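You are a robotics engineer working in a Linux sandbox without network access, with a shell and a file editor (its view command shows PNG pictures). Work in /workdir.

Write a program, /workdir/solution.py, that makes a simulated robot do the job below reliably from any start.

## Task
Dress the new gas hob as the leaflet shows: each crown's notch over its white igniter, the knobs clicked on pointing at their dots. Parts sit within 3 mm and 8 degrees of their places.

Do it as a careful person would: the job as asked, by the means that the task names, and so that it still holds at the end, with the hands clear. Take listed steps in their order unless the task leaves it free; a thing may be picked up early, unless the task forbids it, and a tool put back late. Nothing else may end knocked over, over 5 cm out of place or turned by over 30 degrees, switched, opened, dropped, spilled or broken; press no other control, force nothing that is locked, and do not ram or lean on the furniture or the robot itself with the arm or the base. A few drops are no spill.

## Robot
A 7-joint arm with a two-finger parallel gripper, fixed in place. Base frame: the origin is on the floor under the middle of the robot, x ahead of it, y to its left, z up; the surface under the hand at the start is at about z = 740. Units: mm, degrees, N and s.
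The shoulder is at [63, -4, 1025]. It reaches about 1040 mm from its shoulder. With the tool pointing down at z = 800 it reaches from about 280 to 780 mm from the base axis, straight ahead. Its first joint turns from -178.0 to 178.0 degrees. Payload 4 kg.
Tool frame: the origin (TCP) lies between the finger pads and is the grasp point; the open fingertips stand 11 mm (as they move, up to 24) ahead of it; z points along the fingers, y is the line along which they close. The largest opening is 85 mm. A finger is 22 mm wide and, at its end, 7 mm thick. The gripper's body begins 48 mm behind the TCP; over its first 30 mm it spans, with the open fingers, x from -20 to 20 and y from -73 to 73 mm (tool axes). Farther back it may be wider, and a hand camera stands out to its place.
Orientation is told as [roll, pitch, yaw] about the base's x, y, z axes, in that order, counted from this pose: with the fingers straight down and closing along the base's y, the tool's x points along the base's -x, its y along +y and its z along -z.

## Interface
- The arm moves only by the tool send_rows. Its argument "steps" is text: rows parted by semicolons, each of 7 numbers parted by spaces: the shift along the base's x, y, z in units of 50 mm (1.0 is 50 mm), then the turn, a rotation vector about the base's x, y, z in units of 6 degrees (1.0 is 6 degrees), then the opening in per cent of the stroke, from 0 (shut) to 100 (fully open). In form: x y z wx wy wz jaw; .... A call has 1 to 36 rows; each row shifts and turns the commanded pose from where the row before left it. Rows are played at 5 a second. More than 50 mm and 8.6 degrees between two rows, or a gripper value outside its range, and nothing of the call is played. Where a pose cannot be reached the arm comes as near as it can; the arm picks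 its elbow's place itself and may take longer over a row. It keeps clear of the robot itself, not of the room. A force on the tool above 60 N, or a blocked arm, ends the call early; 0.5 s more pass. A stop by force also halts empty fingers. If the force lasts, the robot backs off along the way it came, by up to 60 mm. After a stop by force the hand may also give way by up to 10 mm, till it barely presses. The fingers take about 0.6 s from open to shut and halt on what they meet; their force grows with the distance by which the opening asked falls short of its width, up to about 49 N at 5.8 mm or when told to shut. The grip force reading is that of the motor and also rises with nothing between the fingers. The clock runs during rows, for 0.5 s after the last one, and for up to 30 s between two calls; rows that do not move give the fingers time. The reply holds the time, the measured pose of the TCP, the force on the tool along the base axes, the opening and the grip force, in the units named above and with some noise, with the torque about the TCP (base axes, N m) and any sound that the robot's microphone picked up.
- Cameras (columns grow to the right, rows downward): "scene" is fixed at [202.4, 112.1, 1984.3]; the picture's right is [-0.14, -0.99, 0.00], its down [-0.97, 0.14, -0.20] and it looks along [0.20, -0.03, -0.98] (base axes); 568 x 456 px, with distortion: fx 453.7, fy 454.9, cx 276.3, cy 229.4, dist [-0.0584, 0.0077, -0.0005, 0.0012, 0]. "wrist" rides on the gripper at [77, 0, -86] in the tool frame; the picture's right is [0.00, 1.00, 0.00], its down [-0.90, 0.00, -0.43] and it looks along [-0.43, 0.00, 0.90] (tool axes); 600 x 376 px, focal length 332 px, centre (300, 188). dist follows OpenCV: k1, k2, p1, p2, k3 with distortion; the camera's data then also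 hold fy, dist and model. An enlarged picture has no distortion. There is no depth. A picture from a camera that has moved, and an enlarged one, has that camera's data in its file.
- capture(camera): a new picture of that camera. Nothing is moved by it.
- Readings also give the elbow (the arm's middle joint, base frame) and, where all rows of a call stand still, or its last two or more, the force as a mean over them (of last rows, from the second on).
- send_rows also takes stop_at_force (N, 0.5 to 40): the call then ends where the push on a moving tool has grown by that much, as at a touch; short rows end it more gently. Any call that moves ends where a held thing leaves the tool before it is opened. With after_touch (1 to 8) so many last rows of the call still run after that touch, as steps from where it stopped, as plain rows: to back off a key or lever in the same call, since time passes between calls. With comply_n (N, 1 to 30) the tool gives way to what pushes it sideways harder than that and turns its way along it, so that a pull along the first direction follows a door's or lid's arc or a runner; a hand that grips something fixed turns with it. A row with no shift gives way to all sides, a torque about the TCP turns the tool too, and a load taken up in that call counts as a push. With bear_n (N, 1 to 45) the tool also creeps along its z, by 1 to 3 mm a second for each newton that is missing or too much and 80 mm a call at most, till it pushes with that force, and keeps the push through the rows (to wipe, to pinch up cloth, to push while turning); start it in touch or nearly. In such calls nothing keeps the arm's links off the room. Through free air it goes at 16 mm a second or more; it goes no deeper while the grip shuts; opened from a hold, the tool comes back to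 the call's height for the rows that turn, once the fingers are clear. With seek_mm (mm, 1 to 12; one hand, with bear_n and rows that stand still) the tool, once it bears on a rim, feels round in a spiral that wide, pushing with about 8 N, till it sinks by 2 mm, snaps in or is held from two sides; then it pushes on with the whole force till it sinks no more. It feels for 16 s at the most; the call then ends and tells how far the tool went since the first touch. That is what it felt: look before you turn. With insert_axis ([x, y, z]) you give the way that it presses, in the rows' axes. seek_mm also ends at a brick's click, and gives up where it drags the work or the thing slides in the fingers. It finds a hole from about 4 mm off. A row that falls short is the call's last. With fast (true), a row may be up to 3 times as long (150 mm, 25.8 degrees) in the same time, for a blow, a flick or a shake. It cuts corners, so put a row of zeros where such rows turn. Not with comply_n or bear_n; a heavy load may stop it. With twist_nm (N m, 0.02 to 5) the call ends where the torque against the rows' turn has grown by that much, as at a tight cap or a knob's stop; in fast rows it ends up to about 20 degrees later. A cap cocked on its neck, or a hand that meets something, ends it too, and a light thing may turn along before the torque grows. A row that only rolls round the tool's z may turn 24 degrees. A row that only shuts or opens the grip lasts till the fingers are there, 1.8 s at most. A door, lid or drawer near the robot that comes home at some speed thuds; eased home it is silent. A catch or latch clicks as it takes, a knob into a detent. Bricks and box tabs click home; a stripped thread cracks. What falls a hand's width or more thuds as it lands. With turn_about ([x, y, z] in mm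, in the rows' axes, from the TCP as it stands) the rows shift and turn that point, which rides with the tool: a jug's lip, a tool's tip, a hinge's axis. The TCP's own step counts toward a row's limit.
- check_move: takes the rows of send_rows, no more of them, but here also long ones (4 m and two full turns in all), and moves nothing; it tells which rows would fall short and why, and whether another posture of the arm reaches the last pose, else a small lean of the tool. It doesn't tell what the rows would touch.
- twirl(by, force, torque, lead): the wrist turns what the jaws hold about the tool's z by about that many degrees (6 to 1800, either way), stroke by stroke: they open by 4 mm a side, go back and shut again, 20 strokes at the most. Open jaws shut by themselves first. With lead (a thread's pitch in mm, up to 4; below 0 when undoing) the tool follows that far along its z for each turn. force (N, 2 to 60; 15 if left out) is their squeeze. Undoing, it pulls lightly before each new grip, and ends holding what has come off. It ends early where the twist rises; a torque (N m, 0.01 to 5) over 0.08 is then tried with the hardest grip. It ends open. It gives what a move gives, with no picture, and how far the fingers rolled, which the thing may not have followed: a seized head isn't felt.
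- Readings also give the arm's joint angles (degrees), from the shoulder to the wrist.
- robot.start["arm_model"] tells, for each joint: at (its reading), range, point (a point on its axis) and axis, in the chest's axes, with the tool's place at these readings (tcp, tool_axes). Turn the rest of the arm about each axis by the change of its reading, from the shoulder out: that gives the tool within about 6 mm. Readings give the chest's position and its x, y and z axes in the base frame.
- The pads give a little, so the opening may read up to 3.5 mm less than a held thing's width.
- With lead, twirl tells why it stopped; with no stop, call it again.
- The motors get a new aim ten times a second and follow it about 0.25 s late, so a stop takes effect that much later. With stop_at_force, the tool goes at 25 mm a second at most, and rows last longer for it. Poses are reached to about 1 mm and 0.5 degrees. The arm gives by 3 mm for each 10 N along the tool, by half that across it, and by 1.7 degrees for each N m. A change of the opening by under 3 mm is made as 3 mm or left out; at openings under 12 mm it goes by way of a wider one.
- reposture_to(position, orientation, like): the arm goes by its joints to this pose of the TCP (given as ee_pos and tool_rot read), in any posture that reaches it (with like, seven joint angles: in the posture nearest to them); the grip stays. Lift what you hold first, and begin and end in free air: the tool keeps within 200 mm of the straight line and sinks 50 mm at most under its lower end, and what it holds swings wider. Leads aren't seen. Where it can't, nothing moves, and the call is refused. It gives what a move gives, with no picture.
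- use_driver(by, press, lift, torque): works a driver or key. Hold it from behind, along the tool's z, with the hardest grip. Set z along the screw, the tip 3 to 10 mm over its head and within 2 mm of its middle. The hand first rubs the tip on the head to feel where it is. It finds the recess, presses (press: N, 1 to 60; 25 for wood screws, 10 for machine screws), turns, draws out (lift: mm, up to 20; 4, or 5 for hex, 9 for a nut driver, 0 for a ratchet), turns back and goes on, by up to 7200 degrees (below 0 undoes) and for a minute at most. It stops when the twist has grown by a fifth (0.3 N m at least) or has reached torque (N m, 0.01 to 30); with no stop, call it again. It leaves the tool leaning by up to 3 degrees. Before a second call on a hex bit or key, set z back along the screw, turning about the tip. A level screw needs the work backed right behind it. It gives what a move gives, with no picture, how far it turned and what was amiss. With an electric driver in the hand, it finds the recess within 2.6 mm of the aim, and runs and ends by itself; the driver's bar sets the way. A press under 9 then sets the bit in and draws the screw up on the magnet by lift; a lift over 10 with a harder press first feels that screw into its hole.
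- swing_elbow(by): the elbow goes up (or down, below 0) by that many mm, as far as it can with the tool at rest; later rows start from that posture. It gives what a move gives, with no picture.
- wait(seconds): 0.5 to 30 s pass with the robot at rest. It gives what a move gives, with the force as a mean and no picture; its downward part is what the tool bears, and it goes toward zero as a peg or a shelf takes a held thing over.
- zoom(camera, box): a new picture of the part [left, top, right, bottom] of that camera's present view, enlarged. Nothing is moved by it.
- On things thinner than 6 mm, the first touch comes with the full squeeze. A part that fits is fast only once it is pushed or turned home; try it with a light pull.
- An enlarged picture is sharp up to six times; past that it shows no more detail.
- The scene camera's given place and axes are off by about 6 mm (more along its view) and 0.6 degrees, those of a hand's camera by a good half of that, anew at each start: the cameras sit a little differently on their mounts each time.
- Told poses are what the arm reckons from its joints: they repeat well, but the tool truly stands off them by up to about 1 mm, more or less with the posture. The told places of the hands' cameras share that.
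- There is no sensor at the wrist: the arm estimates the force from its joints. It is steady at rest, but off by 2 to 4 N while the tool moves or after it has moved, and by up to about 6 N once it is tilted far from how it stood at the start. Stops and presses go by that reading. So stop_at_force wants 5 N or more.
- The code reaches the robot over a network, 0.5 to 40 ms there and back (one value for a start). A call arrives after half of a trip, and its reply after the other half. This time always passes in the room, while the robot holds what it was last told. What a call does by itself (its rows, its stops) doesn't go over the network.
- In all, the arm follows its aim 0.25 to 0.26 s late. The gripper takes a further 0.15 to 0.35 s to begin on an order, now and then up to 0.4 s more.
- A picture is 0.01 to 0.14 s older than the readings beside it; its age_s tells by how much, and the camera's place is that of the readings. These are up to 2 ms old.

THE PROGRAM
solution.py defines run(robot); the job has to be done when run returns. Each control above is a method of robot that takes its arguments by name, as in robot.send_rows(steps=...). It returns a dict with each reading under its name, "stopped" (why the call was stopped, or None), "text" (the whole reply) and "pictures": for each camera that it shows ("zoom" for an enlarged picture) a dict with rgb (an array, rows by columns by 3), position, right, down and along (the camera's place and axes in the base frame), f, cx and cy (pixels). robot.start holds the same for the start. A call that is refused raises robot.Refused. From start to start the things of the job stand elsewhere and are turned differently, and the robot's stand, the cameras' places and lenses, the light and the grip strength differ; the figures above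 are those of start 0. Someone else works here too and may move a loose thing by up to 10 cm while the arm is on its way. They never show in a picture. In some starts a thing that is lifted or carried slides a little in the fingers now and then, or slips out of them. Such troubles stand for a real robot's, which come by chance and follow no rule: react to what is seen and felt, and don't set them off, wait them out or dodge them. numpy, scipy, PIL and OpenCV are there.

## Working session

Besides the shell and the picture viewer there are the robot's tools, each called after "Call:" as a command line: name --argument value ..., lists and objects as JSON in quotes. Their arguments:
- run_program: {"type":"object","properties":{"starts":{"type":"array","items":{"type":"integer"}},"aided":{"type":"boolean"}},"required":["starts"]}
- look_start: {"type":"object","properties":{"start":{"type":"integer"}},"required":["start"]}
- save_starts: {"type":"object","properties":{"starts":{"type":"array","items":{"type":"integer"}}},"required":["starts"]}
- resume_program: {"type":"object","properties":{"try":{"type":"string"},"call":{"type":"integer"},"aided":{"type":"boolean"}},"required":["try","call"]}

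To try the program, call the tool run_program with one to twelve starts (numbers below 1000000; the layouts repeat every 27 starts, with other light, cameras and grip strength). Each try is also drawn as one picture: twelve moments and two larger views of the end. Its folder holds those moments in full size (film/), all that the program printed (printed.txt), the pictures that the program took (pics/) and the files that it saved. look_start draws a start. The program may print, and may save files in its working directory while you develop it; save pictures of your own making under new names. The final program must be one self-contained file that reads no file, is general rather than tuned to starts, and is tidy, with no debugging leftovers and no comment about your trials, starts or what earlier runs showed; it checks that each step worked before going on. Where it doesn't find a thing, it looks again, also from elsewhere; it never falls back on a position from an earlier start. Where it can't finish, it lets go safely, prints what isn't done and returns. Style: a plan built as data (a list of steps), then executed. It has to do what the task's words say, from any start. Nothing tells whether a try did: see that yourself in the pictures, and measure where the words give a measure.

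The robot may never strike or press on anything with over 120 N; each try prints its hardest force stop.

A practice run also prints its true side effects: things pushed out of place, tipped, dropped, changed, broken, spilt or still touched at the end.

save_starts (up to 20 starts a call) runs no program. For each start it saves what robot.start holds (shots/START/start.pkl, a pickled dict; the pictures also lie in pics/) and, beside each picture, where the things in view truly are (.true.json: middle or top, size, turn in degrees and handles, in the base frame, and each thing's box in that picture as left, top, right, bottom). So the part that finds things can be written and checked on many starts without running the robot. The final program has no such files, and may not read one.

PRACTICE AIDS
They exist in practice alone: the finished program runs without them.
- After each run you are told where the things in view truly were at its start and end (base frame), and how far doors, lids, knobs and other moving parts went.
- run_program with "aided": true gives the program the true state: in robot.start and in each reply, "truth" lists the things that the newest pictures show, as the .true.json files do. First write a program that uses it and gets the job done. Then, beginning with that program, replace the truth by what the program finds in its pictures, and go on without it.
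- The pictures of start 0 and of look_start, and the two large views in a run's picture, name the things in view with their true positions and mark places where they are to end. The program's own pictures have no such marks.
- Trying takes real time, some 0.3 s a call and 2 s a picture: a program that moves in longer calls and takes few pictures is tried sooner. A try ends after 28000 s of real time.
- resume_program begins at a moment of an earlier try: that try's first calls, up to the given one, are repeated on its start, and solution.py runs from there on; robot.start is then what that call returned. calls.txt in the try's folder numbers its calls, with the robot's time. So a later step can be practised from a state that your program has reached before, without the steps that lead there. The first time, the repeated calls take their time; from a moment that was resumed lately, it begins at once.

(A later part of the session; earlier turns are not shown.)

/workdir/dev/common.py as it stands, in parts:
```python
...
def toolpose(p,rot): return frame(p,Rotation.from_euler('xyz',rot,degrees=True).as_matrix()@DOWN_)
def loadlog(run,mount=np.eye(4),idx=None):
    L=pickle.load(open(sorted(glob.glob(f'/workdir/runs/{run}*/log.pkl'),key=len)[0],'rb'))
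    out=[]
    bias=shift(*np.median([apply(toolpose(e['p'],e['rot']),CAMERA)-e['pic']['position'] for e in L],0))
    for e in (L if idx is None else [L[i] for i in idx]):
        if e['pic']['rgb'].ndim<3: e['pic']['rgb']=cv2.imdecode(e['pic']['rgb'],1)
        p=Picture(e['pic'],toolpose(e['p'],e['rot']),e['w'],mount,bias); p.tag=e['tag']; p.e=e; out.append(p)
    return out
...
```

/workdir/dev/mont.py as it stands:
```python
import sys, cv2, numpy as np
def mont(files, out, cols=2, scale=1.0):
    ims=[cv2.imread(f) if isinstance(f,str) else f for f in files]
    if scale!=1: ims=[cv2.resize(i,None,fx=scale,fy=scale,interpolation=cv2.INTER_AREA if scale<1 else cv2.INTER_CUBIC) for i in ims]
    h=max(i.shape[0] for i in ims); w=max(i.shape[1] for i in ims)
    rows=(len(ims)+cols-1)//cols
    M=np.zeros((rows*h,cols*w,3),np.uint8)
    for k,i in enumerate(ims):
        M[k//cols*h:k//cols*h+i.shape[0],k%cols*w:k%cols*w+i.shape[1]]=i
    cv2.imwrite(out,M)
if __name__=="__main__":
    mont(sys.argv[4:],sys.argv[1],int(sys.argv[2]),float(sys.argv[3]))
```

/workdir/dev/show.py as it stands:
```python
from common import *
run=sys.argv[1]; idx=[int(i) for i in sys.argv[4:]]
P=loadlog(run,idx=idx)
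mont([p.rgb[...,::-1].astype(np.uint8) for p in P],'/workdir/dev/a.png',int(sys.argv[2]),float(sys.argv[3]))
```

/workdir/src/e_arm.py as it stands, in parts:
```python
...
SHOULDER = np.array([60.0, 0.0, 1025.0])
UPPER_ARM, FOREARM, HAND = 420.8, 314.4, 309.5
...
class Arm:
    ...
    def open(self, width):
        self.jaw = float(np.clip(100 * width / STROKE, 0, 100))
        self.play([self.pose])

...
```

Call:
run_program --starts '[6,7]' --aided true

```text
start 6: the program ran to its end; ended at 1758 s after 936 calls; force stops 1, the hardest at 68 N; side effects: gh hob was pushed out of place; picture: runs/016_start6/film.png
truly, at the start (base frame, mm): large burner crown middle [417.0, -435.0, 749.0], turned 141.0 degrees; small burner crown middle [511.0, -380.0, 749.0], turned 53.0 degrees; medium burner crown middle [295.0, -433.0, 749.0], turned 81.0 degrees; large burner cap middle [444.0, -539.0, 747.0], turned -115.0 degrees; small burner cap middle [717.0, -553.0, 747.0], turned -166.0 degrees; medium burner cap middle [617.0, -488.0, 747.0], turned -145.0 degrees; brass knob bezel middle [667.0, 29.0, 744.0], turned -40.0 degrees; brass knob bezel middle [669.0, -93.0, 744.0], turned -3.0 degrees; brass knob bezel middle [634.0, 171.0, 744.0], turned 42.0 degrees; pan support middle [384.0, 370.0, 763.0], turned 93.0 degrees; pan support middle [578.0, 444.0, 763.0], turned 2.0 degrees; pan support middle [821.0, 212.0, 763.0], turned 169.0 degrees; hob knob middle [691.0, -259.0, 752.0], turned -176.0 degrees; hob knob middle [641.0, -367.0, 752.0], turned -157.0 degrees; gas hob middle [440.0, -20.0, 772.0], turned -90.0 degrees; gas hob leaflet middle [848.0, -125.0, 873.0], turned -83.0 degrees
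truly, at the end (base frame, mm): large burner crown middle [337.0, -153.0, 794.0], turned -102.0 degrees; small burner crown middle [299.0, -327.0, 794.0], turned -102.0 degrees; large burner cap middle [336.0, -153.0, 805.0], turned -37.0 degrees; small burner cap middle [299.0, -327.0, 805.0], turned 152.0 degrees; medium burner cap middle [262.0, -501.0, 805.0], turned -158.0 degrees; brass knob bezel middle [139.0, -379.0, 788.0], turned -128.0 degrees; brass knob bezel middle [157.0, -296.0, 788.0], turned 16.0 degrees; brass knob bezel middle [175.0, -213.0, 788.0], turned 29.0 degrees; pan support middle [299.0, -328.0, 807.0], turned -12.0 degrees; pan support middle [335.0, -153.0, 814.0], turned -13.0 degrees; pan support middle [481.0, -195.0, 785.0], turned -174.0 degrees; hob knob middle [156.0, -296.0, 805.0], turned -102.0 degrees; hob knob middle [174.0, -213.0, 805.0], turned -102.0 degrees; hob knob middle [138.0, -379.0, 805.0], turned -102.0 degrees
the pan support doesn't go into its seat; trying again
the pan support doesn't sit well; trying again
the knob is out of its seat
the bezel is out of its seat
the medium cap is out of its seat
the small cap is out of its seat
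the medium crown is out of its seat
the small crown is out of its seat
the pan support is out of its seat
the knob is out of its seat
the knob is out of its seat
the bezel is out of its seat
the bezel is out of its seat
the large cap is out of its seat
the large crown is out of its seat
the pan support is out of its seat
no large crown is to be seen where it can be gripped; trying again
no large crown is to be seen where it can be gripped; trying again
no large crown is to be seen where it can be gripped; trying again
no large crown is to be seen where it can be gripped; trying again
no large crown is to be seen where it can be gripped; trying again
no large crown is to be seen where it can be gripped; trying again
Stopped: the step hasn't worked in 8 attempts. Not done:
- set the large crown on its burner, notch over the igniter
- set the small crown on its burner, notch over the igniter
- set the medium crown on its burner, notch over the igniter
- lay the large cap on its crown
- lay the small cap on its crown
- lay the medium cap on its crown
- lay a bezel round the left spindle
- lay a bezel round the middle spindle
- lay a bezel round the right spindle
- click a knob onto the left spindle, pointing at its dot
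- click a knob onto the middle spindle, pointing at its dot
- click a knob onto the right spindle, pointing at its dot
- stand a pan support over the large burner
- stand a pan support over the small burner
- stand a pan support over the medium burner
- check the finished hob

start 7: the program ran to its end; ended at 567 s after 264 calls; force stops 0; side effects: none; picture: runs/016_start7/film.png
truly, at the start (base frame, mm): large burner crown middle [532.0, -305.0, 749.0], turned -156.0 degrees; small burner crown middle [658.0, -293.0, 749.0], turned -102.0 degrees; medium burner crown middle [357.0, -401.0, 749.0], turned -155.0 degrees; large burner cap middle [455.0, -524.0, 747.0], turned -177.0 degrees; small burner cap middle [321.0, -304.0, 747.0], turned 79.0 degrees; medium burner cap middle [548.0, -454.0, 747.0], turned -175.0 degrees; brass knob bezel middle [722.0, 59.0, 744.0], turned 107.0 degrees; brass knob bezel middle [757.0, -21.0, 744.0], turned 44.0 degrees; brass knob bezel middle [707.0, -143.0, 744.0], turned -159.0 degrees; pan support middle [457.0, 557.0, 763.0], turned 86.0 degrees; pan support middle [763.0, 450.0, 763.0], turned -65.0 degrees; pan support middle [796.0, 234.0, 763.0], turned -93.0 degrees; hob knob middle [708.0, -215.0, 752.0], turned -91.0 degrees; hob knob middle [760.0, -396.0, 752.0], turned 93.0 degrees; hob knob middle [692.0, -389.0, 752.0], turned 129.0 degrees; gas hob middle [491.0, 30.0, 772.0], turned -90.0 degrees
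truly, at the end (base frame, mm): large burner crown middle [537.0, 208.0, 794.0], turned -90.0 degrees; small burner crown middle [590.0, -284.0, 750.0], turned -101.0 degrees; medium burner crown middle [357.0, -401.0, 749.0], turned -155.0 degrees; large burner cap middle [455.0, -524.0, 747.0], turned -177.0 degrees; small burner cap middle [321.0, -304.0, 747.0], turned 79.0 degrees; medium burner cap middle [548.0, -454.0, 747.0], turned -175.0 degrees; brass knob bezel middle [722.0, 59.0, 744.0], turned 107.0 degrees; brass knob bezel middle [757.0, -21.0, 744.0], turned 44.0 degrees; brass knob bezel middle [707.0, -143.0, 744.0], turned -159.0 degrees; pan support middle [457.0, 557.0, 763.0], turned 86.0 degrees; pan support middle [763.0, 450.0, 763.0], turned -65.0 degrees; pan support middle [796.0, 234.0, 763.0], turned -93.0 degrees; hob knob middle [708.0, -215.0, 752.0], turned -91.0 degrees; hob knob middle [760.0, -396.0, 752.0], turned 93.0 degrees; hob knob middle [692.0, -389.0, 752.0], turned 129.0 degrees; gas hob middle [491.0, 30.0, 772.0], turned -90.0 degrees
the large crown slipped out of the fingers; trying again
the large crown is no longer where it was; trying again
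the small crown slipped out of the fingers; trying again
no small crown is to be seen where it can be gripped; trying again
no small crown is to be seen where it can be gripped; trying again
no small crown is to be seen where it can be gripped; trying again
no small crown is to be seen where it can be gripped; trying again
no small crown is to be seen where it can be gripped; trying again
the small crown wasn't between the fingers; trying again
the small crown wasn't between the fingers; trying again
Stopped: the step hasn't worked in 8 attempts. Not done:
- set the small crown on its burner, notch over the igniter
- set the medium crown on its burner, notch over the igniter
- lay the large cap on its crown
- lay the small cap on its crown
- lay the medium cap on its crown
- lay a bezel round the left spindle
- lay a bezel round the middle spindle
- lay a bezel round the right spindle
- click a knob onto the left spindle, pointing at its dot
- click a knob onto the middle spindle, pointing at its dot
- click a knob onto the right spindle, pointing at its dot
- stand a pan support over the large burner
- stand a pan support over the small burner
- stand a pan support over the medium burner
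- check the finished hob
```

```bash
cd /workdir && python dev/rep.py 016 | cut -c1-200 | head -30; grep -n "choose pan" runs/016_start6/trace.txt | head
```

```text
== 016_start6
    378 ]  {'out of reach, approached as far as the arm can': 'row 8 (row 8: joint 4 at its end (1 is at the shoulder); short by 19.0 mm and 0.0 degrees)'}
   #    hold [[-5.28, -0.14, 0.78], [-1.3, -0.22, -1.2]] 0.27 @call 381
   #    hold [[-26.36, 3.61, -0.28], [3.81, 26.18, -0.44]] 0.45 @call 383
   #    hold [[-2.94, -1.1, 1.63], [2.17, 2.3, -4.05]] 0.29 @call 386
   #    hold [[-7.03, 0.93, 8.63], [4.91, 4.78, -3.36]] 0.43 @call 388
   #    hold [[0.08, 0.92, 0.86], [1.81, -0.75, -0.63]] 0.36 @call 391
   # lowered 4.47 11.41 1.84 0.42 [-0.7, 4.7, -4.2]  @call 400
    414 ] stopped in row 2: the force on the tool passed its limit at 68 N (the readings are from after the stop); the c {'stops so far': '1, the hardest at 68 N', 'stopped in row 2': 'the force on 
   # lowered 2.09 8.94 2.23 2.49 [-7.2, 8.5, 0.0]  @call 417
   #    hold [[0.93, 3.06, -1.96], [5.11, 0.13, -1.56]] 0.44 @call 420
   # lowered 1.67 9.53 1.5 0.41 [-0.7, 4.9, -2.1]  @call 435
    450 ] stopped in row 3: it sank and bears again, or is held from two sides; the commanded pose is now the measured o {'mean force': [0.32, 4.56, 1.55], 'the tool went since the first touch': [-0
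   # lowered 2.7 6.64 5.73 0.28 [0.3, 0.9, -3.9]  @call 452
   # TROUBLE the pan support doesn't go into its seat @call 453
    470 ]  {'out of reach, approached as far as the arm can': 'row 8 (row 8: joint 4 at its end (1 is at the shoulder); short by 19.0 mm and 0.0 degrees)', 'stops so far': '1, the hardest at 68 N'}
   # lowered 2.83 -0.25 0.09 0.16 [4.2, 2.8, 2.1]  @call 485
    493 ] stopped in row 3: it sank and bears again, or is held from two sides; the commanded pose is now the measured o {'mean force': [1.51, 0.59, 2.06], 'the tool went since the first touch': [0.
   #    hold [[-0.91, -0.31, -1.64], [-0.29, 1.74, 0.25]] 0.33 @call 495
   # lowered 10.24 -21.13 16.65 1.25 [-1.1, 1.3, -3.9]  @call 497
   # lowered 1.21 -4.25 3.16 0.28 [3.3, 2.3, -0.3]  @call 509
   # PLACED pan support 3.01 -5.19 1.39 2.64 0.3 
   # PLACED pan support 2.37 -5.93 2.1 2.53 0.31 
   # PLACED pan support 2.42 -3.47 1.16 2.56 0.34 
   # TROUBLE the pan support doesn't sit well @call 521
   # traced pan support [338.06, -152.69, 790.44] 77.82 4.59 0.77 @call 529
   #    mark 0.43 @call 532
   # REVIEWED knob 0.9 0.28 0.75 83.3 0.13 
   #    mark 0.34 @call 535
   # REVIEWED knob 0.74 -0.16 0.52 81.01 0.13 
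542:   # choose pan support [578.98, 443.55, 740.29] 1.61 180 0 True 32.02
545:   # choose pan support [578.79, 443.4, 740.29] 1.64 180 0 True 32.02
579:   # choose pan support [385.79, 370.11, 740.29] 3.13 270 8 True 27.53
582:   # choose pan support [385.02, 370.12, 740.29] 3.22 270 8 True 27.53
622:   # choose pan support [821.95, 211.59, 740.29] 79.15 90 16 True 33.4
625:   # choose pan support [821.66, 211.51, 740.29] 79.21 90 16 True 33.4
782:   # choose pan support [821.62, 211.66, 740.72] 79.23 90 16 True 33.4
786:   # choose pan support [822.99, 212.71, 740.29] 79.77 90 16 True 33.34
```

View /workdir/runs/016_start6/film.png

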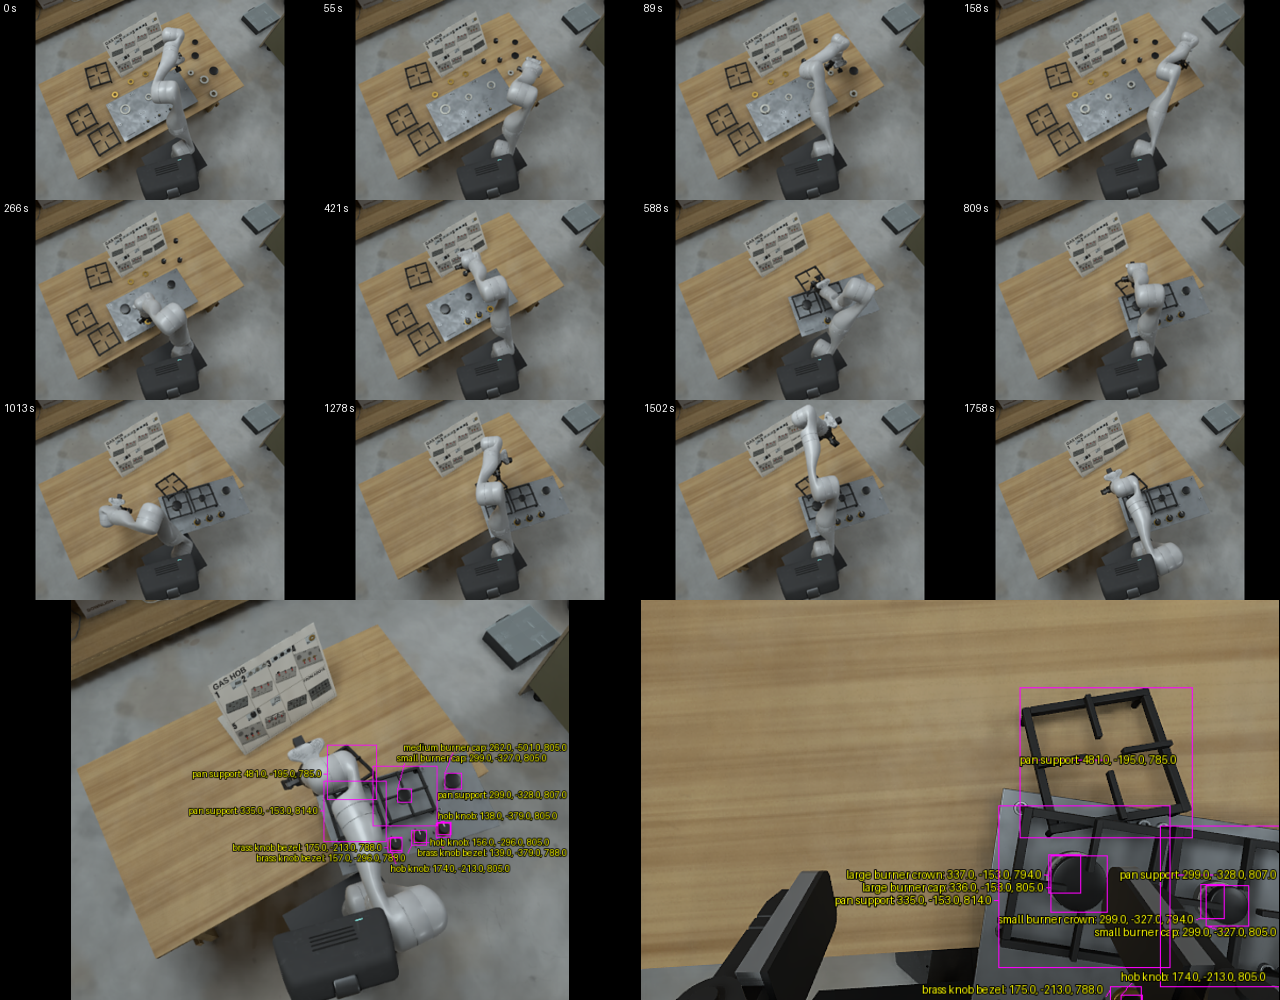

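```bash
cd /workdir && sed -n '622,650p' runs/016_start6/trace.txt | cut -c1-260; grep -n "^ *37[6-9]\b" runs/016_start6/calls.txt | cut -c1-1500
```

```text
   # choose pan support [821.95, 211.59, 740.29] 79.15 90 16 True 33.4
369 501.1 send 13  [791.8, 202.2, 929.9] [0.3, 24.5, -164.6] F [0.2, 1.8, -1.6] w 85.2 q [13, 51, -6, 53, 6, 51, -3]  
370 capture 170
   # choose pan support [821.66, 211.51, 740.29] 79.21 90 16 True 33.4
371 503.3 send 7  [781.5, 219.2, 862.1] [0.1, 16.2, 169.3] F [0.8, 1.2, -0.7] w 27.2 q [22, 62, 5, 40, 4, 64, -32]  
372 capture 171
373 zoom 172
   # pick sight [821.62, 211.66, 740.72] 79.23 0.93
374 504.9 send 5  [781.8, 218.7, 826.3] [0.0, 15.7, 169.3] F [0.8, 2.1, -0.7] w 27.2 q [21, 64, 5, 42, 4, 61, -32]  
375 507.0 send 8 {'stop_at_force': 8} [782.1, 219.8, 797.7] [0.0, 15.7, 169.3] F [0.0, 1.7, -0.6] w 27.2 q [22, 66, 5, 43, 4, 58, -33]  
376 508.3 send 1  [781.8, 219.1, 798.3] [0.0, 15.7, 168.9] F [-0.6, 1.9, 0.2] w 6.8 q [22, 66, 5, 43, 4, 58, -33]  {'mean force': [-0.52, 2.0, -0.62]}
   # gripped 6.8 [[-0.08, 0.15, -0.99], [-0.06, -0.29, 0.33]]
377 510.1 send 6  [781.9, 219.3, 846.8] [-0.1, 15.8, 168.8] F [0.5, 2.3, -7.7] w 6.8 q [22, 63, 5, 40, 4, 63, -32]  
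378 514.4 send 23  [778.6, 218.4, 1017.1] [-0.4, 16.1, 168.7] F [-0.3, 0.9, -8.1] w 6.8 q [20, 66, 8, 2, 0, 98, -29]  {'out of reach, approached as far as the arm can': 'row 8 (row 8: joint 4 at its end (1 is at the shoulder); short by 19.0 mm and 0.0 degrees)
379 520.0 send 23  [581.3, 74.1, 826.6] [-1.3, 18.9, 173.9] F [-6.4, -2.9, 40.2] w 6.8 q [14, 35, 5, 108, 3, 18, -19]  
380 capture 173
381 zoom 174
   #    hold [[-5.28, -0.14, 0.78], [-1.3, -0.22, -1.2]] 0.27
382 capture 175
383 zoom 176
   #    hold [[-26.36, 3.61, -0.28], [3.81, 26.18, -0.44]] 0.45
   #    hob_in [0.09, -0.0, -0.0, -0.01] 0.77 19
   #    miss 295.61 -13.72 23.28 6.03
384 527.4 send 34  [446.2, -190.8, 818.6] [3.9, 39.4, -179.1] F [8.8, 20.0, 8.6] w 7.5 q [-44, 35, -1, 142, 39, -37, 2]  
385 capture 177
386 zoom 178
   #    hold [[-2.94, -1.1, 1.63], [2.17, 2.3, -4.05]] 0.29
387 capture 179
388 zoom 180
376:376 508.3 s send_rows
377:377 510.1 s send_rows
378:378 514.4 s send_rows
379:379 520.0 s send_rows
```

```bash
cd /workdir && grep -n -E "#" runs/016_start7/trace.txt | grep -v -E "hob_in|miss" | cut -c1-170 | head -60; grep -B3 -A12 "# slip" runs/016_start7/trace.txt | cut -c1-200
```

```text
24:   # hob [489.45, 29.94, 784.28] -89.97 touch 784.3 mount [-1.78, -4.26, 0.16] 0.62
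25:   # parts 15 leaflet True
26:   # choose large crown [531.24, -304.81, 740.28] -156.0 290 0 True 27.15
29:   # choose large crown [531.56, -304.87, 740.28] -156.0 290 0 True 27.09
33:   #    mark 1.08
34:   # pick sight [531.69, -305.42, 740.56] -155.85 0.83
38:   # gripped 63.4 [[0.29, -0.32, -0.56], [0.14, 0.14, -0.15]]
40:   # slip [532.14, -304.94, 790.96]
41:   # TROUBLE the large crown slipped out of the fingers
51:   # traced large crown [549.02, -328.48, 740.72] -153.45 1.55 1.02
52:   # choose large crown [548.76, -328.63, 740.28] -152.0 300 0 True 25.78
55:   # choose large crown [548.8, -328.43, 740.28] -152.0 300 0 True 25.78
59:   #    mark 0.32
60:   # pick sight [551.88, -326.46, 740.28] 71.25 0.07
61:   # TROUBLE the large crown is no longer where it was
71:   # traced large crown [597.22, -304.58, 740.72] -152.17 0.92 1.08
72:   # choose large crown [597.16, -304.76, 740.28] -152.0 300 0 True 48.88
75:   # choose large crown [597.1, -304.88, 740.28] -152.0 300 0 True 48.21
79:   #    mark 1.02
80:   # pick sight [597.3, -304.89, 740.52] -152.15 0.84
84:   # gripped 63.7 [[0.3, 0.11, 0.3], [0.08, -0.05, -0.35]]
89:   #    mark 1.04
90:   #    hold [[0.59, 0.27, 0.0], [-0.06, -0.31, -0.04]] 0.71
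96:   #    mark 1.1
97:   #    hold [[-0.02, 0.04, -0.03], [-0.07, 0.01, -0.1]] 0.72
103:   #    mark 1.24
104:   #    hold [[-0.12, -0.06, -0.01], [-0.06, 0.12, 0.06]] 0.73
106:   # lowered 1.28 -0.09 0.16 0.19 [-2.6, -0.7, 9.5] 
112:   # PLACED large crown 1.28 -0.05 0.16 0.01 0.79 
113:   # choose small crown [656.57, -292.9, 740.28] -102.0 260 0 True 35.13
116:   # choose small crown [656.72, -292.97, 740.28] -104.0 260 0 True 34.96
120:   #    mark 0.83
121:   # pick sight [656.84, -293.32, 740.31] -102.12 0.78
125:   # gripped 43.6 [[0.64, -0.32, -0.37], [0.22, 0.02, -0.12]]
127:   # slip [657.07, -293.6, 790.11]
128:   # TROUBLE the small crown slipped out of the fingers
138:   # search small crown
148:   # search small crown
158:   # search small crown
167:   # TROUBLE no small crown is to be seen where it can be gripped
169:   # search small crown
178:   # search small crown
188:   # search small crown
197:   # TROUBLE no small crown is to be seen where it can be gripped
199:   # search small crown
209:   # search small crown
218:   # search small crown
227:   # TROUBLE no small crown is to be seen where it can be gripped
229:   # search small crown
239:   # search small crown
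248:   # search small crown
257:   # TROUBLE no small crown is to be seen where it can be gripped
259:   # search small crown
269:   # search small crown
278:   # search small crown
287:   # TROUBLE no small crown is to be seen where it can be gripped
289:   # search small crown
299:   # choose small crown [584.16, -287.09, 740.28] 72.0 40 0 True 54.44
302:   # choose small crown [583.79, -286.84, 740.28] 76.0 40 0 True 56.07
306:   #    mark 1.1
31 66.6 send 1  [531.4, -305.1, 769.4] [0.0, 0.2, 134.3] F [0.1, 0.6, 0.9] w 63.4 q [-17, 53, 29, 82, -30, 52, 9]  {'mean force': [0.06, 0.59, 0.95]}
   # gripped 63.4 [[0.29, -0.32, -0.56], [0.14, 0.14, -0.15]]
32 68.2 send 6  [531.8, -304.6, 819.8] [0.0, 0.3, 134.4] F [1.1, -0.4, 0.2] w 52.1 q [-16, 49, 31, 80, -27, 58, 7] stopped in row 6: the held thing left the tool; the commanded pose is now the measure
   # slip [532.14, -304.94, 790.96]
   # TROUBLE the large crown slipped out of the fingers
33 69.9 send 6  [532.2, -305.0, 860.4] [0.0, 0.3, 134.3] F [0.1, -0.4, -0.2] w 0.0 q [-16, 46, 32, 78, -25, 63, 6]  
34 73.1 send 13  [520.6, -326.2, 950.2] [0.1, 9.9, 62.1] F [0.3, -1.0, 0.1] w 85.1 q [-3, 47, 56, 71, -29, 76, -64]  
35 76.3 repo 1  [520.6, -326.0, 950.4] [0.1, 9.9, 62.0] F [-0.1, -0.6, 0.2] w 85.1 q [-30, 39, 0, 70, 11, 72, -91]  
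36 capture 10
37 79.7 send 14  [552.3, -317.7, 949.7] [0.2, 10.2, 147.3] F [-0.5, 0.1, -0.1] w 85.1 q [-47, 37, -25, 76, 18, 60, -13]  
38 capture 11
39 83.1 send 14  [547.4, -285.8, 951.4] [-0.2, 10.5, -127.8] F [-0.1, -0.1, 0.0] w 85.1 q [-59, 48, -50, 68, 25, 75, 67]  
40 86.1 repo 1  [547.1, -285.4, 951.6] [-0.2, 10.4, -127.6] F [1.2, 0.4, -0.1] w 85.1 q [-36, 39, 0, 69, -11, 72, 92]  
41 capture 12
   # traced large crown [549.02, -328.48, 740.72] -153.45 1.55 1.02
   # choose large crown [548.76, -328.63, 740.28] -152.0 300 0 True 25.78
--
85 169.9 send 1  [656.2, -293.0, 773.1] [0.2, 0.1, 158.0] F [1.0, 0.7, 0.4] w 43.6 q [-19, 64, 20, 51, -19, 67, 13]  {'mean force': [1.03, 0.67, 0.43]}
   # gripped 43.6 [[0.64, -0.32, -0.37], [0.22, 0.02, -0.12]]
86 171.3 send 6  [656.4, -293.2, 822.9] [0.2, 0.2, 158.0] F [0.0, -0.3, 0.3] w 22.8 q [-19, 61, 21, 49, -19, 73, 13] stopped in row 6: the held thing left the tool; the commanded pose is now the measu
   # slip [657.07, -293.6, 790.11]
   # TROUBLE the small crown slipped out of the fingers
87 173.0 send 6  [656.1, -293.3, 863.1] [0.2, 0.2, 158.0] F [-0.1, 0.7, 1.0] w 0.0 q [-19, 59, 22, 46, -19, 78, 13]  
88 176.6 send 15  [648.3, -315.7, 951.1] [-0.2, 9.8, 68.7] F [-0.3, -0.2, -0.4] w 84.8 q [-13, 58, 42, 36, -25, 90, -75]  
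89 179.2 repo 1  [648.6, -316.0, 951.5] [0.0, 9.6, 68.8] F [-0.3, 0.7, -0.4] w 84.8 q [-24, 56, 0, 34, 10, 89, -88]  
90 capture 33
91 182.6 send 14  [679.1, -304.4, 950.5] [-0.3, 10.3, 153.8] F [0.9, -0.6, -0.2] w 84.8 q [-34, 52, -21, 47, 17, 74, -8]  
92 capture 34
93 186.0 send 14  [669.4, -273.5, 949.6] [0.4, 10.1, -121.0] F [-1.0, 0.7, 0.5] w 84.8 q [-38, 60, -38, 35, 22, 89, 77]  
94 188.5 repo 1  [669.3, -273.6, 949.7] [0.5, 10.0, -121.0] F [-0.8, 0.5, -1.1] w 84.8 q [-29, 55, 0, 36, -10, 87, 88]  
95 capture 35
   # search small crown
96 201.9 send 20  [575.6, 378.3, 1226.7] [-0.1, 28.3, -143.7] F [-0.4, 0.3, 0.0] w 84.8 q [37, 28, 2, 43, -1, 81, 1]  
```

```bash
cd /workdir/dev && sed -n '299,340p' ../runs/016_start7/trace.txt | cut -c1-170 | grep -E "#|capture|zoom"; python show.py 016_start7 3 0.8 32 33 34 35 -2 -1; python - <<'E'
from common import *
P=loadlog('016_start7',idx=[34]); print([t for t in P[0].e['truth'] if 'small burner crown' in t['name']])
E
```

```text
   # choose small crown [584.16, -287.09, 740.28] 72.0 40 0 True 54.44
237 capture 100
   # choose small crown [583.79, -286.84, 740.28] 76.0 40 0 True 56.07
239 capture 101
240 zoom 102
   #    mark 1.1
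   # pick sight [584.76, -290.14, 740.05] 75.75 0.44
   # gripped 25.7 [[-0.44, -0.34, -1.53], [-0.18, 0.14, 0.15]]
   # TROUBLE the small crown wasn't between the fingers
248 capture 103
250 capture 104
253 capture 105
   # choose small crown [583.7, -286.43, 740.28] 70.0 40 0 True 54.61
255 capture 106
   # choose small crown [583.47, -287.05, 740.28] 78.0 40 0 True 57.84
257 capture 107
258 zoom 108
   #    mark 1.1
   # pick sight [584.26, -290.34, 740.08] 77.75 0.44
   # gripped 25.7 [[-1.34, 0.46, -1.7], [0.09, -0.18, -0.15]]
   # TROUBLE the small crown wasn't between the fingers
[{'name': 'small burner crown', 'centre': [584.0, -287.0, 750.0], 'size': [44.0, 43.0, 19.0], 'yaw': -104.0, 'tilt': 180, 'foot_top_z': [740.0, 759.0]}]
```

View /workdir/dev/a.png

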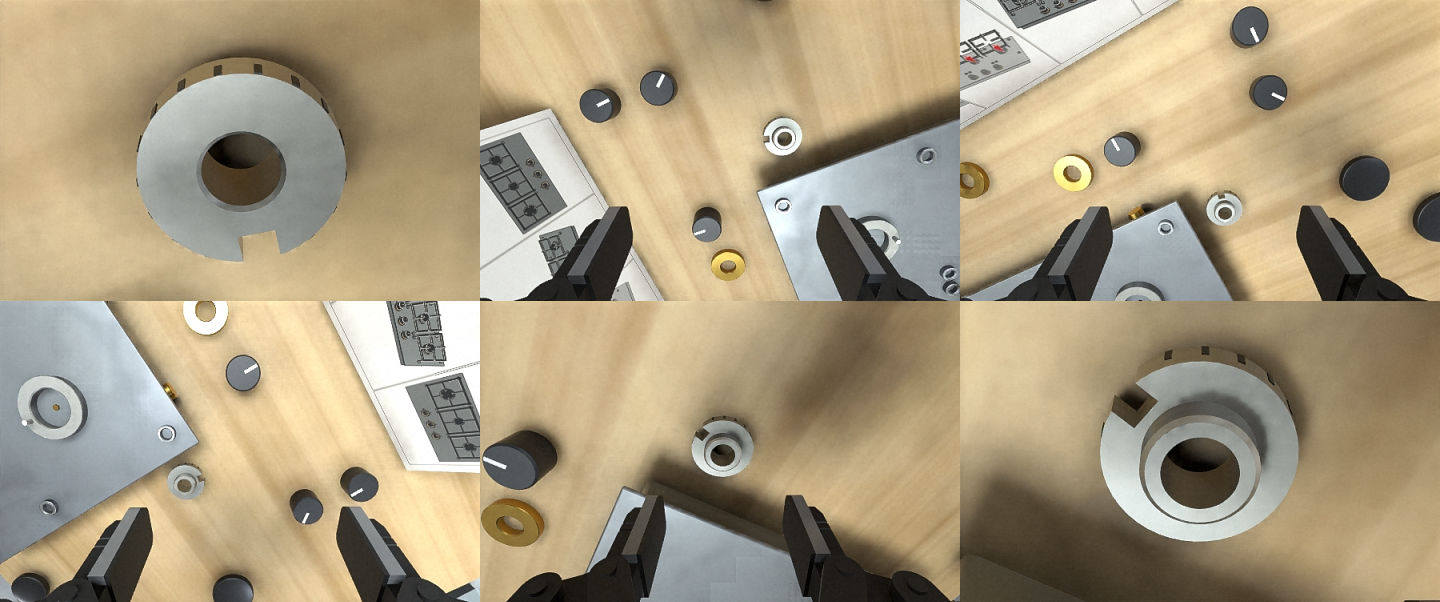

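```bash
cd /workdir
grep "^378 " runs/016_start6/trace.txt | cut -c150-600; cat runs/01[345]*/trace.txt | grep hob_in | awk '{print $(NF-1), $NF}' | sort -n | head -8 | tr '\n' ';'; echo;  cat runs/01[345]*/trace.txt | grep hob_in | awk '{print $NF, $(NF-1)}' | sort -n | head -8 | tr '\n' ';'; cd dev; python - <<'E'
from common import *
t=toolpose([778.6, 218.4, 1017.1],[-0.4, 16.1, 168.7]); print(np.linalg.norm(t[:3,3]-HAND*t[:3,2]-SHOULDER))
import pickle
s=pickle.load(open('/workdir/shots/0/start.pkl','rb')); print([ (j['range']) for j in s['arm_model']['joints']] if 'joints' in s['arm_model'] else s['arm_model'])
E
```

```text
ar as the arm can': 'row 8 (row 8: joint 4 at its end (1 is at the shoulder); short by 19.0 mm and 0.0 degrees)'}
0.0 2;0.02 24;0.11 8;0.16 19;0.27 52;0.3 98;0.31 30;0.34 132;
2 0.0;8 0.11;14 0.58;14 0.73;19 0.16;20 0.35;20 0.35;21 0.56;734.9093684081597
{'at': [34.92, 14.35, -9.38, 82.38, 2.34, 83.48, 135.66], 'range': [[-175.0, 175.0], [-126.0, 126.0], [-175.0, 175.0], [2.0, 145.0], [-175.0, 175.0], [-117.0, 117.0], [-175.0, 175.0]], 'point': [[60.0, 0.0, -128.4], [63.1, -4.4, 0.0], [109.5, 20.2, 203.8], [147.8, 54.6, 407.9], [291.6, 203.8, 384.4], [366.9, 277.4, 372.3], [366.7, 277.4, 204.9]], 'axis': [[0.0, 0.0, 1.0], [-0.5724, 0.82, 0.0], [-0.2032, -0.1419, -0.9688], [-0.6942, 0.7187, 0.0404], [-0.7113, -0.6935, 0.1139], [-0.6981, 0.716, -0.0001], [0.0001, 0.0003, 1.0]], 'slides': [False, False, False, False, False, False, False], 'tcp': [366.7, 277.4, 62.8], 'tool_axes': [[-1.0, 0.0011, 0.0001], [0.0011, 1.0, -0.0003], [-0.0001, -0.0003, -1.0]]}
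```

```bash
cd /workdir && cat runs/01[345]*/trace.txt | grep -B1 PLACED | grep hob_in | awk '{print $(NF-1), $NF}' | sort -n | head -8 | tr '\n' ';'; echo; grep -B1 -E "REVIEWED|PLACED" runs/016_start6/trace.txt | grep hob_in | awk '{print $(NF-1), $NF}' | tr '\n' ';'; echo; grep -n -B2 -A1 -E "hob_in.* 0\.[0-3][0-9]? [0-9]{2,3}$" runs/01[345]*/trace.txt | grep -E "hob_in|zoom" | cut -c1-110 | head -24
```

```text
0.34 430;0.36 248;0.37 195;0.37 248;0.37 280;0.38 228;0.38 427;0.38 428;
0.55 737;0.53 965;0.5 599;0.52 749;0.57 674;0.48 720;0.7 417;0.74 594;0.71 308;0.62 442;0.75 502;0.71 305;0.39 271;0.41 348;0.06 174;0.07 221;0.15 141;0.09 354;0.12 447;0.08 360;0.11 334;0.12 441;0.09 360;0.1 568;0.1 786;0.13 463;0.04 434;0.05 247;0.1 302;0.09 680;0.1 774;0.11 448;0.05 587;0.04 251;0.09 291;0.04 717;0.03 398;0.07 452;0.08 599;0.06 761;0.06 674;0.09 564;0.02 566;0.04 408;0.09 548;0.06 727;0.07 641;0.07 737;0.03 633;0.03 483;0.03 428;0.03 179;0.03 512;0.02 453;0.05 124;0.04 423;0.03 630;0.03 376;0.03 676;
runs/013_start0/trace.txt-721-374 zoom 155
runs/013_start0/trace.txt:722:   #    hob_in [-0.04, 0.1, -0.05, 0.08] 0.38 228
runs/014_start8/trace.txt-582-349 zoom 156
runs/014_start8/trace.txt:584:   #    hob_in [0.5, 0.37, 0.11, 0.01] 0.35 49
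runs/014_start8/trace.txt-613-368 zoom 165
runs/014_start8/trace.txt:615:   #    hob_in [0.44, 0.3, 0.18, -0.0] 0.35 20
runs/014_start8/trace.txt-626-375 zoom 169
runs/014_start8/trace.txt:627:   #    hob_in [-0.07, 0.46, -0.13, 0.01] 0.34 430
runs/014_start8/trace.txt-664-398 zoom 180
runs/014_start8/trace.txt:665:   #    hob_in [-0.18, 0.39, -0.01, 0.03] 0.39 161
runs/015_start1/trace.txt-718-421 zoom 199
runs/015_start1/trace.txt:720:   #    hob_in [-0.96, 0.24, 0.26, -0.06] 0.38 77
runs/015_start1/trace.txt-724-424 zoom 201
runs/015_start1/trace.txt:726:   #    hob_in [-0.56, -0.06, 0.06, 0.02] 0.37 82
runs/015_start1/trace.txt-730-427 zoom 203
runs/015_start1/trace.txt:732:   #    hob_in [-0.73, -0.61, 0.08, 0.18] 0.3 98
runs/015_start1/trace.txt-736-430 zoom 205
runs/015_start1/trace.txt:738:   #    hob_in [-0.25, 0.27, -0.04, -0.01] 0.38 28
runs/015_start1/trace.txt-768-450 zoom 214
runs/015_start1/trace.txt:770:   #    hob_in [-0.4, -0.02, 0.01, -0.04] 0.38 43
runs/015_start2/trace.txt-614-369 zoom 164
runs/015_start2/trace.txt:616:   #    hob_in [0.04, 0.11, 0.04, 0.04] 0.31 30
runs/015_start2/trace.txt-659-396 zoom 177
runs/015_start2/trace.txt:660:   #    hob_in [0.31, 0.13, 0.36, 0.09] 0.36 248
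```

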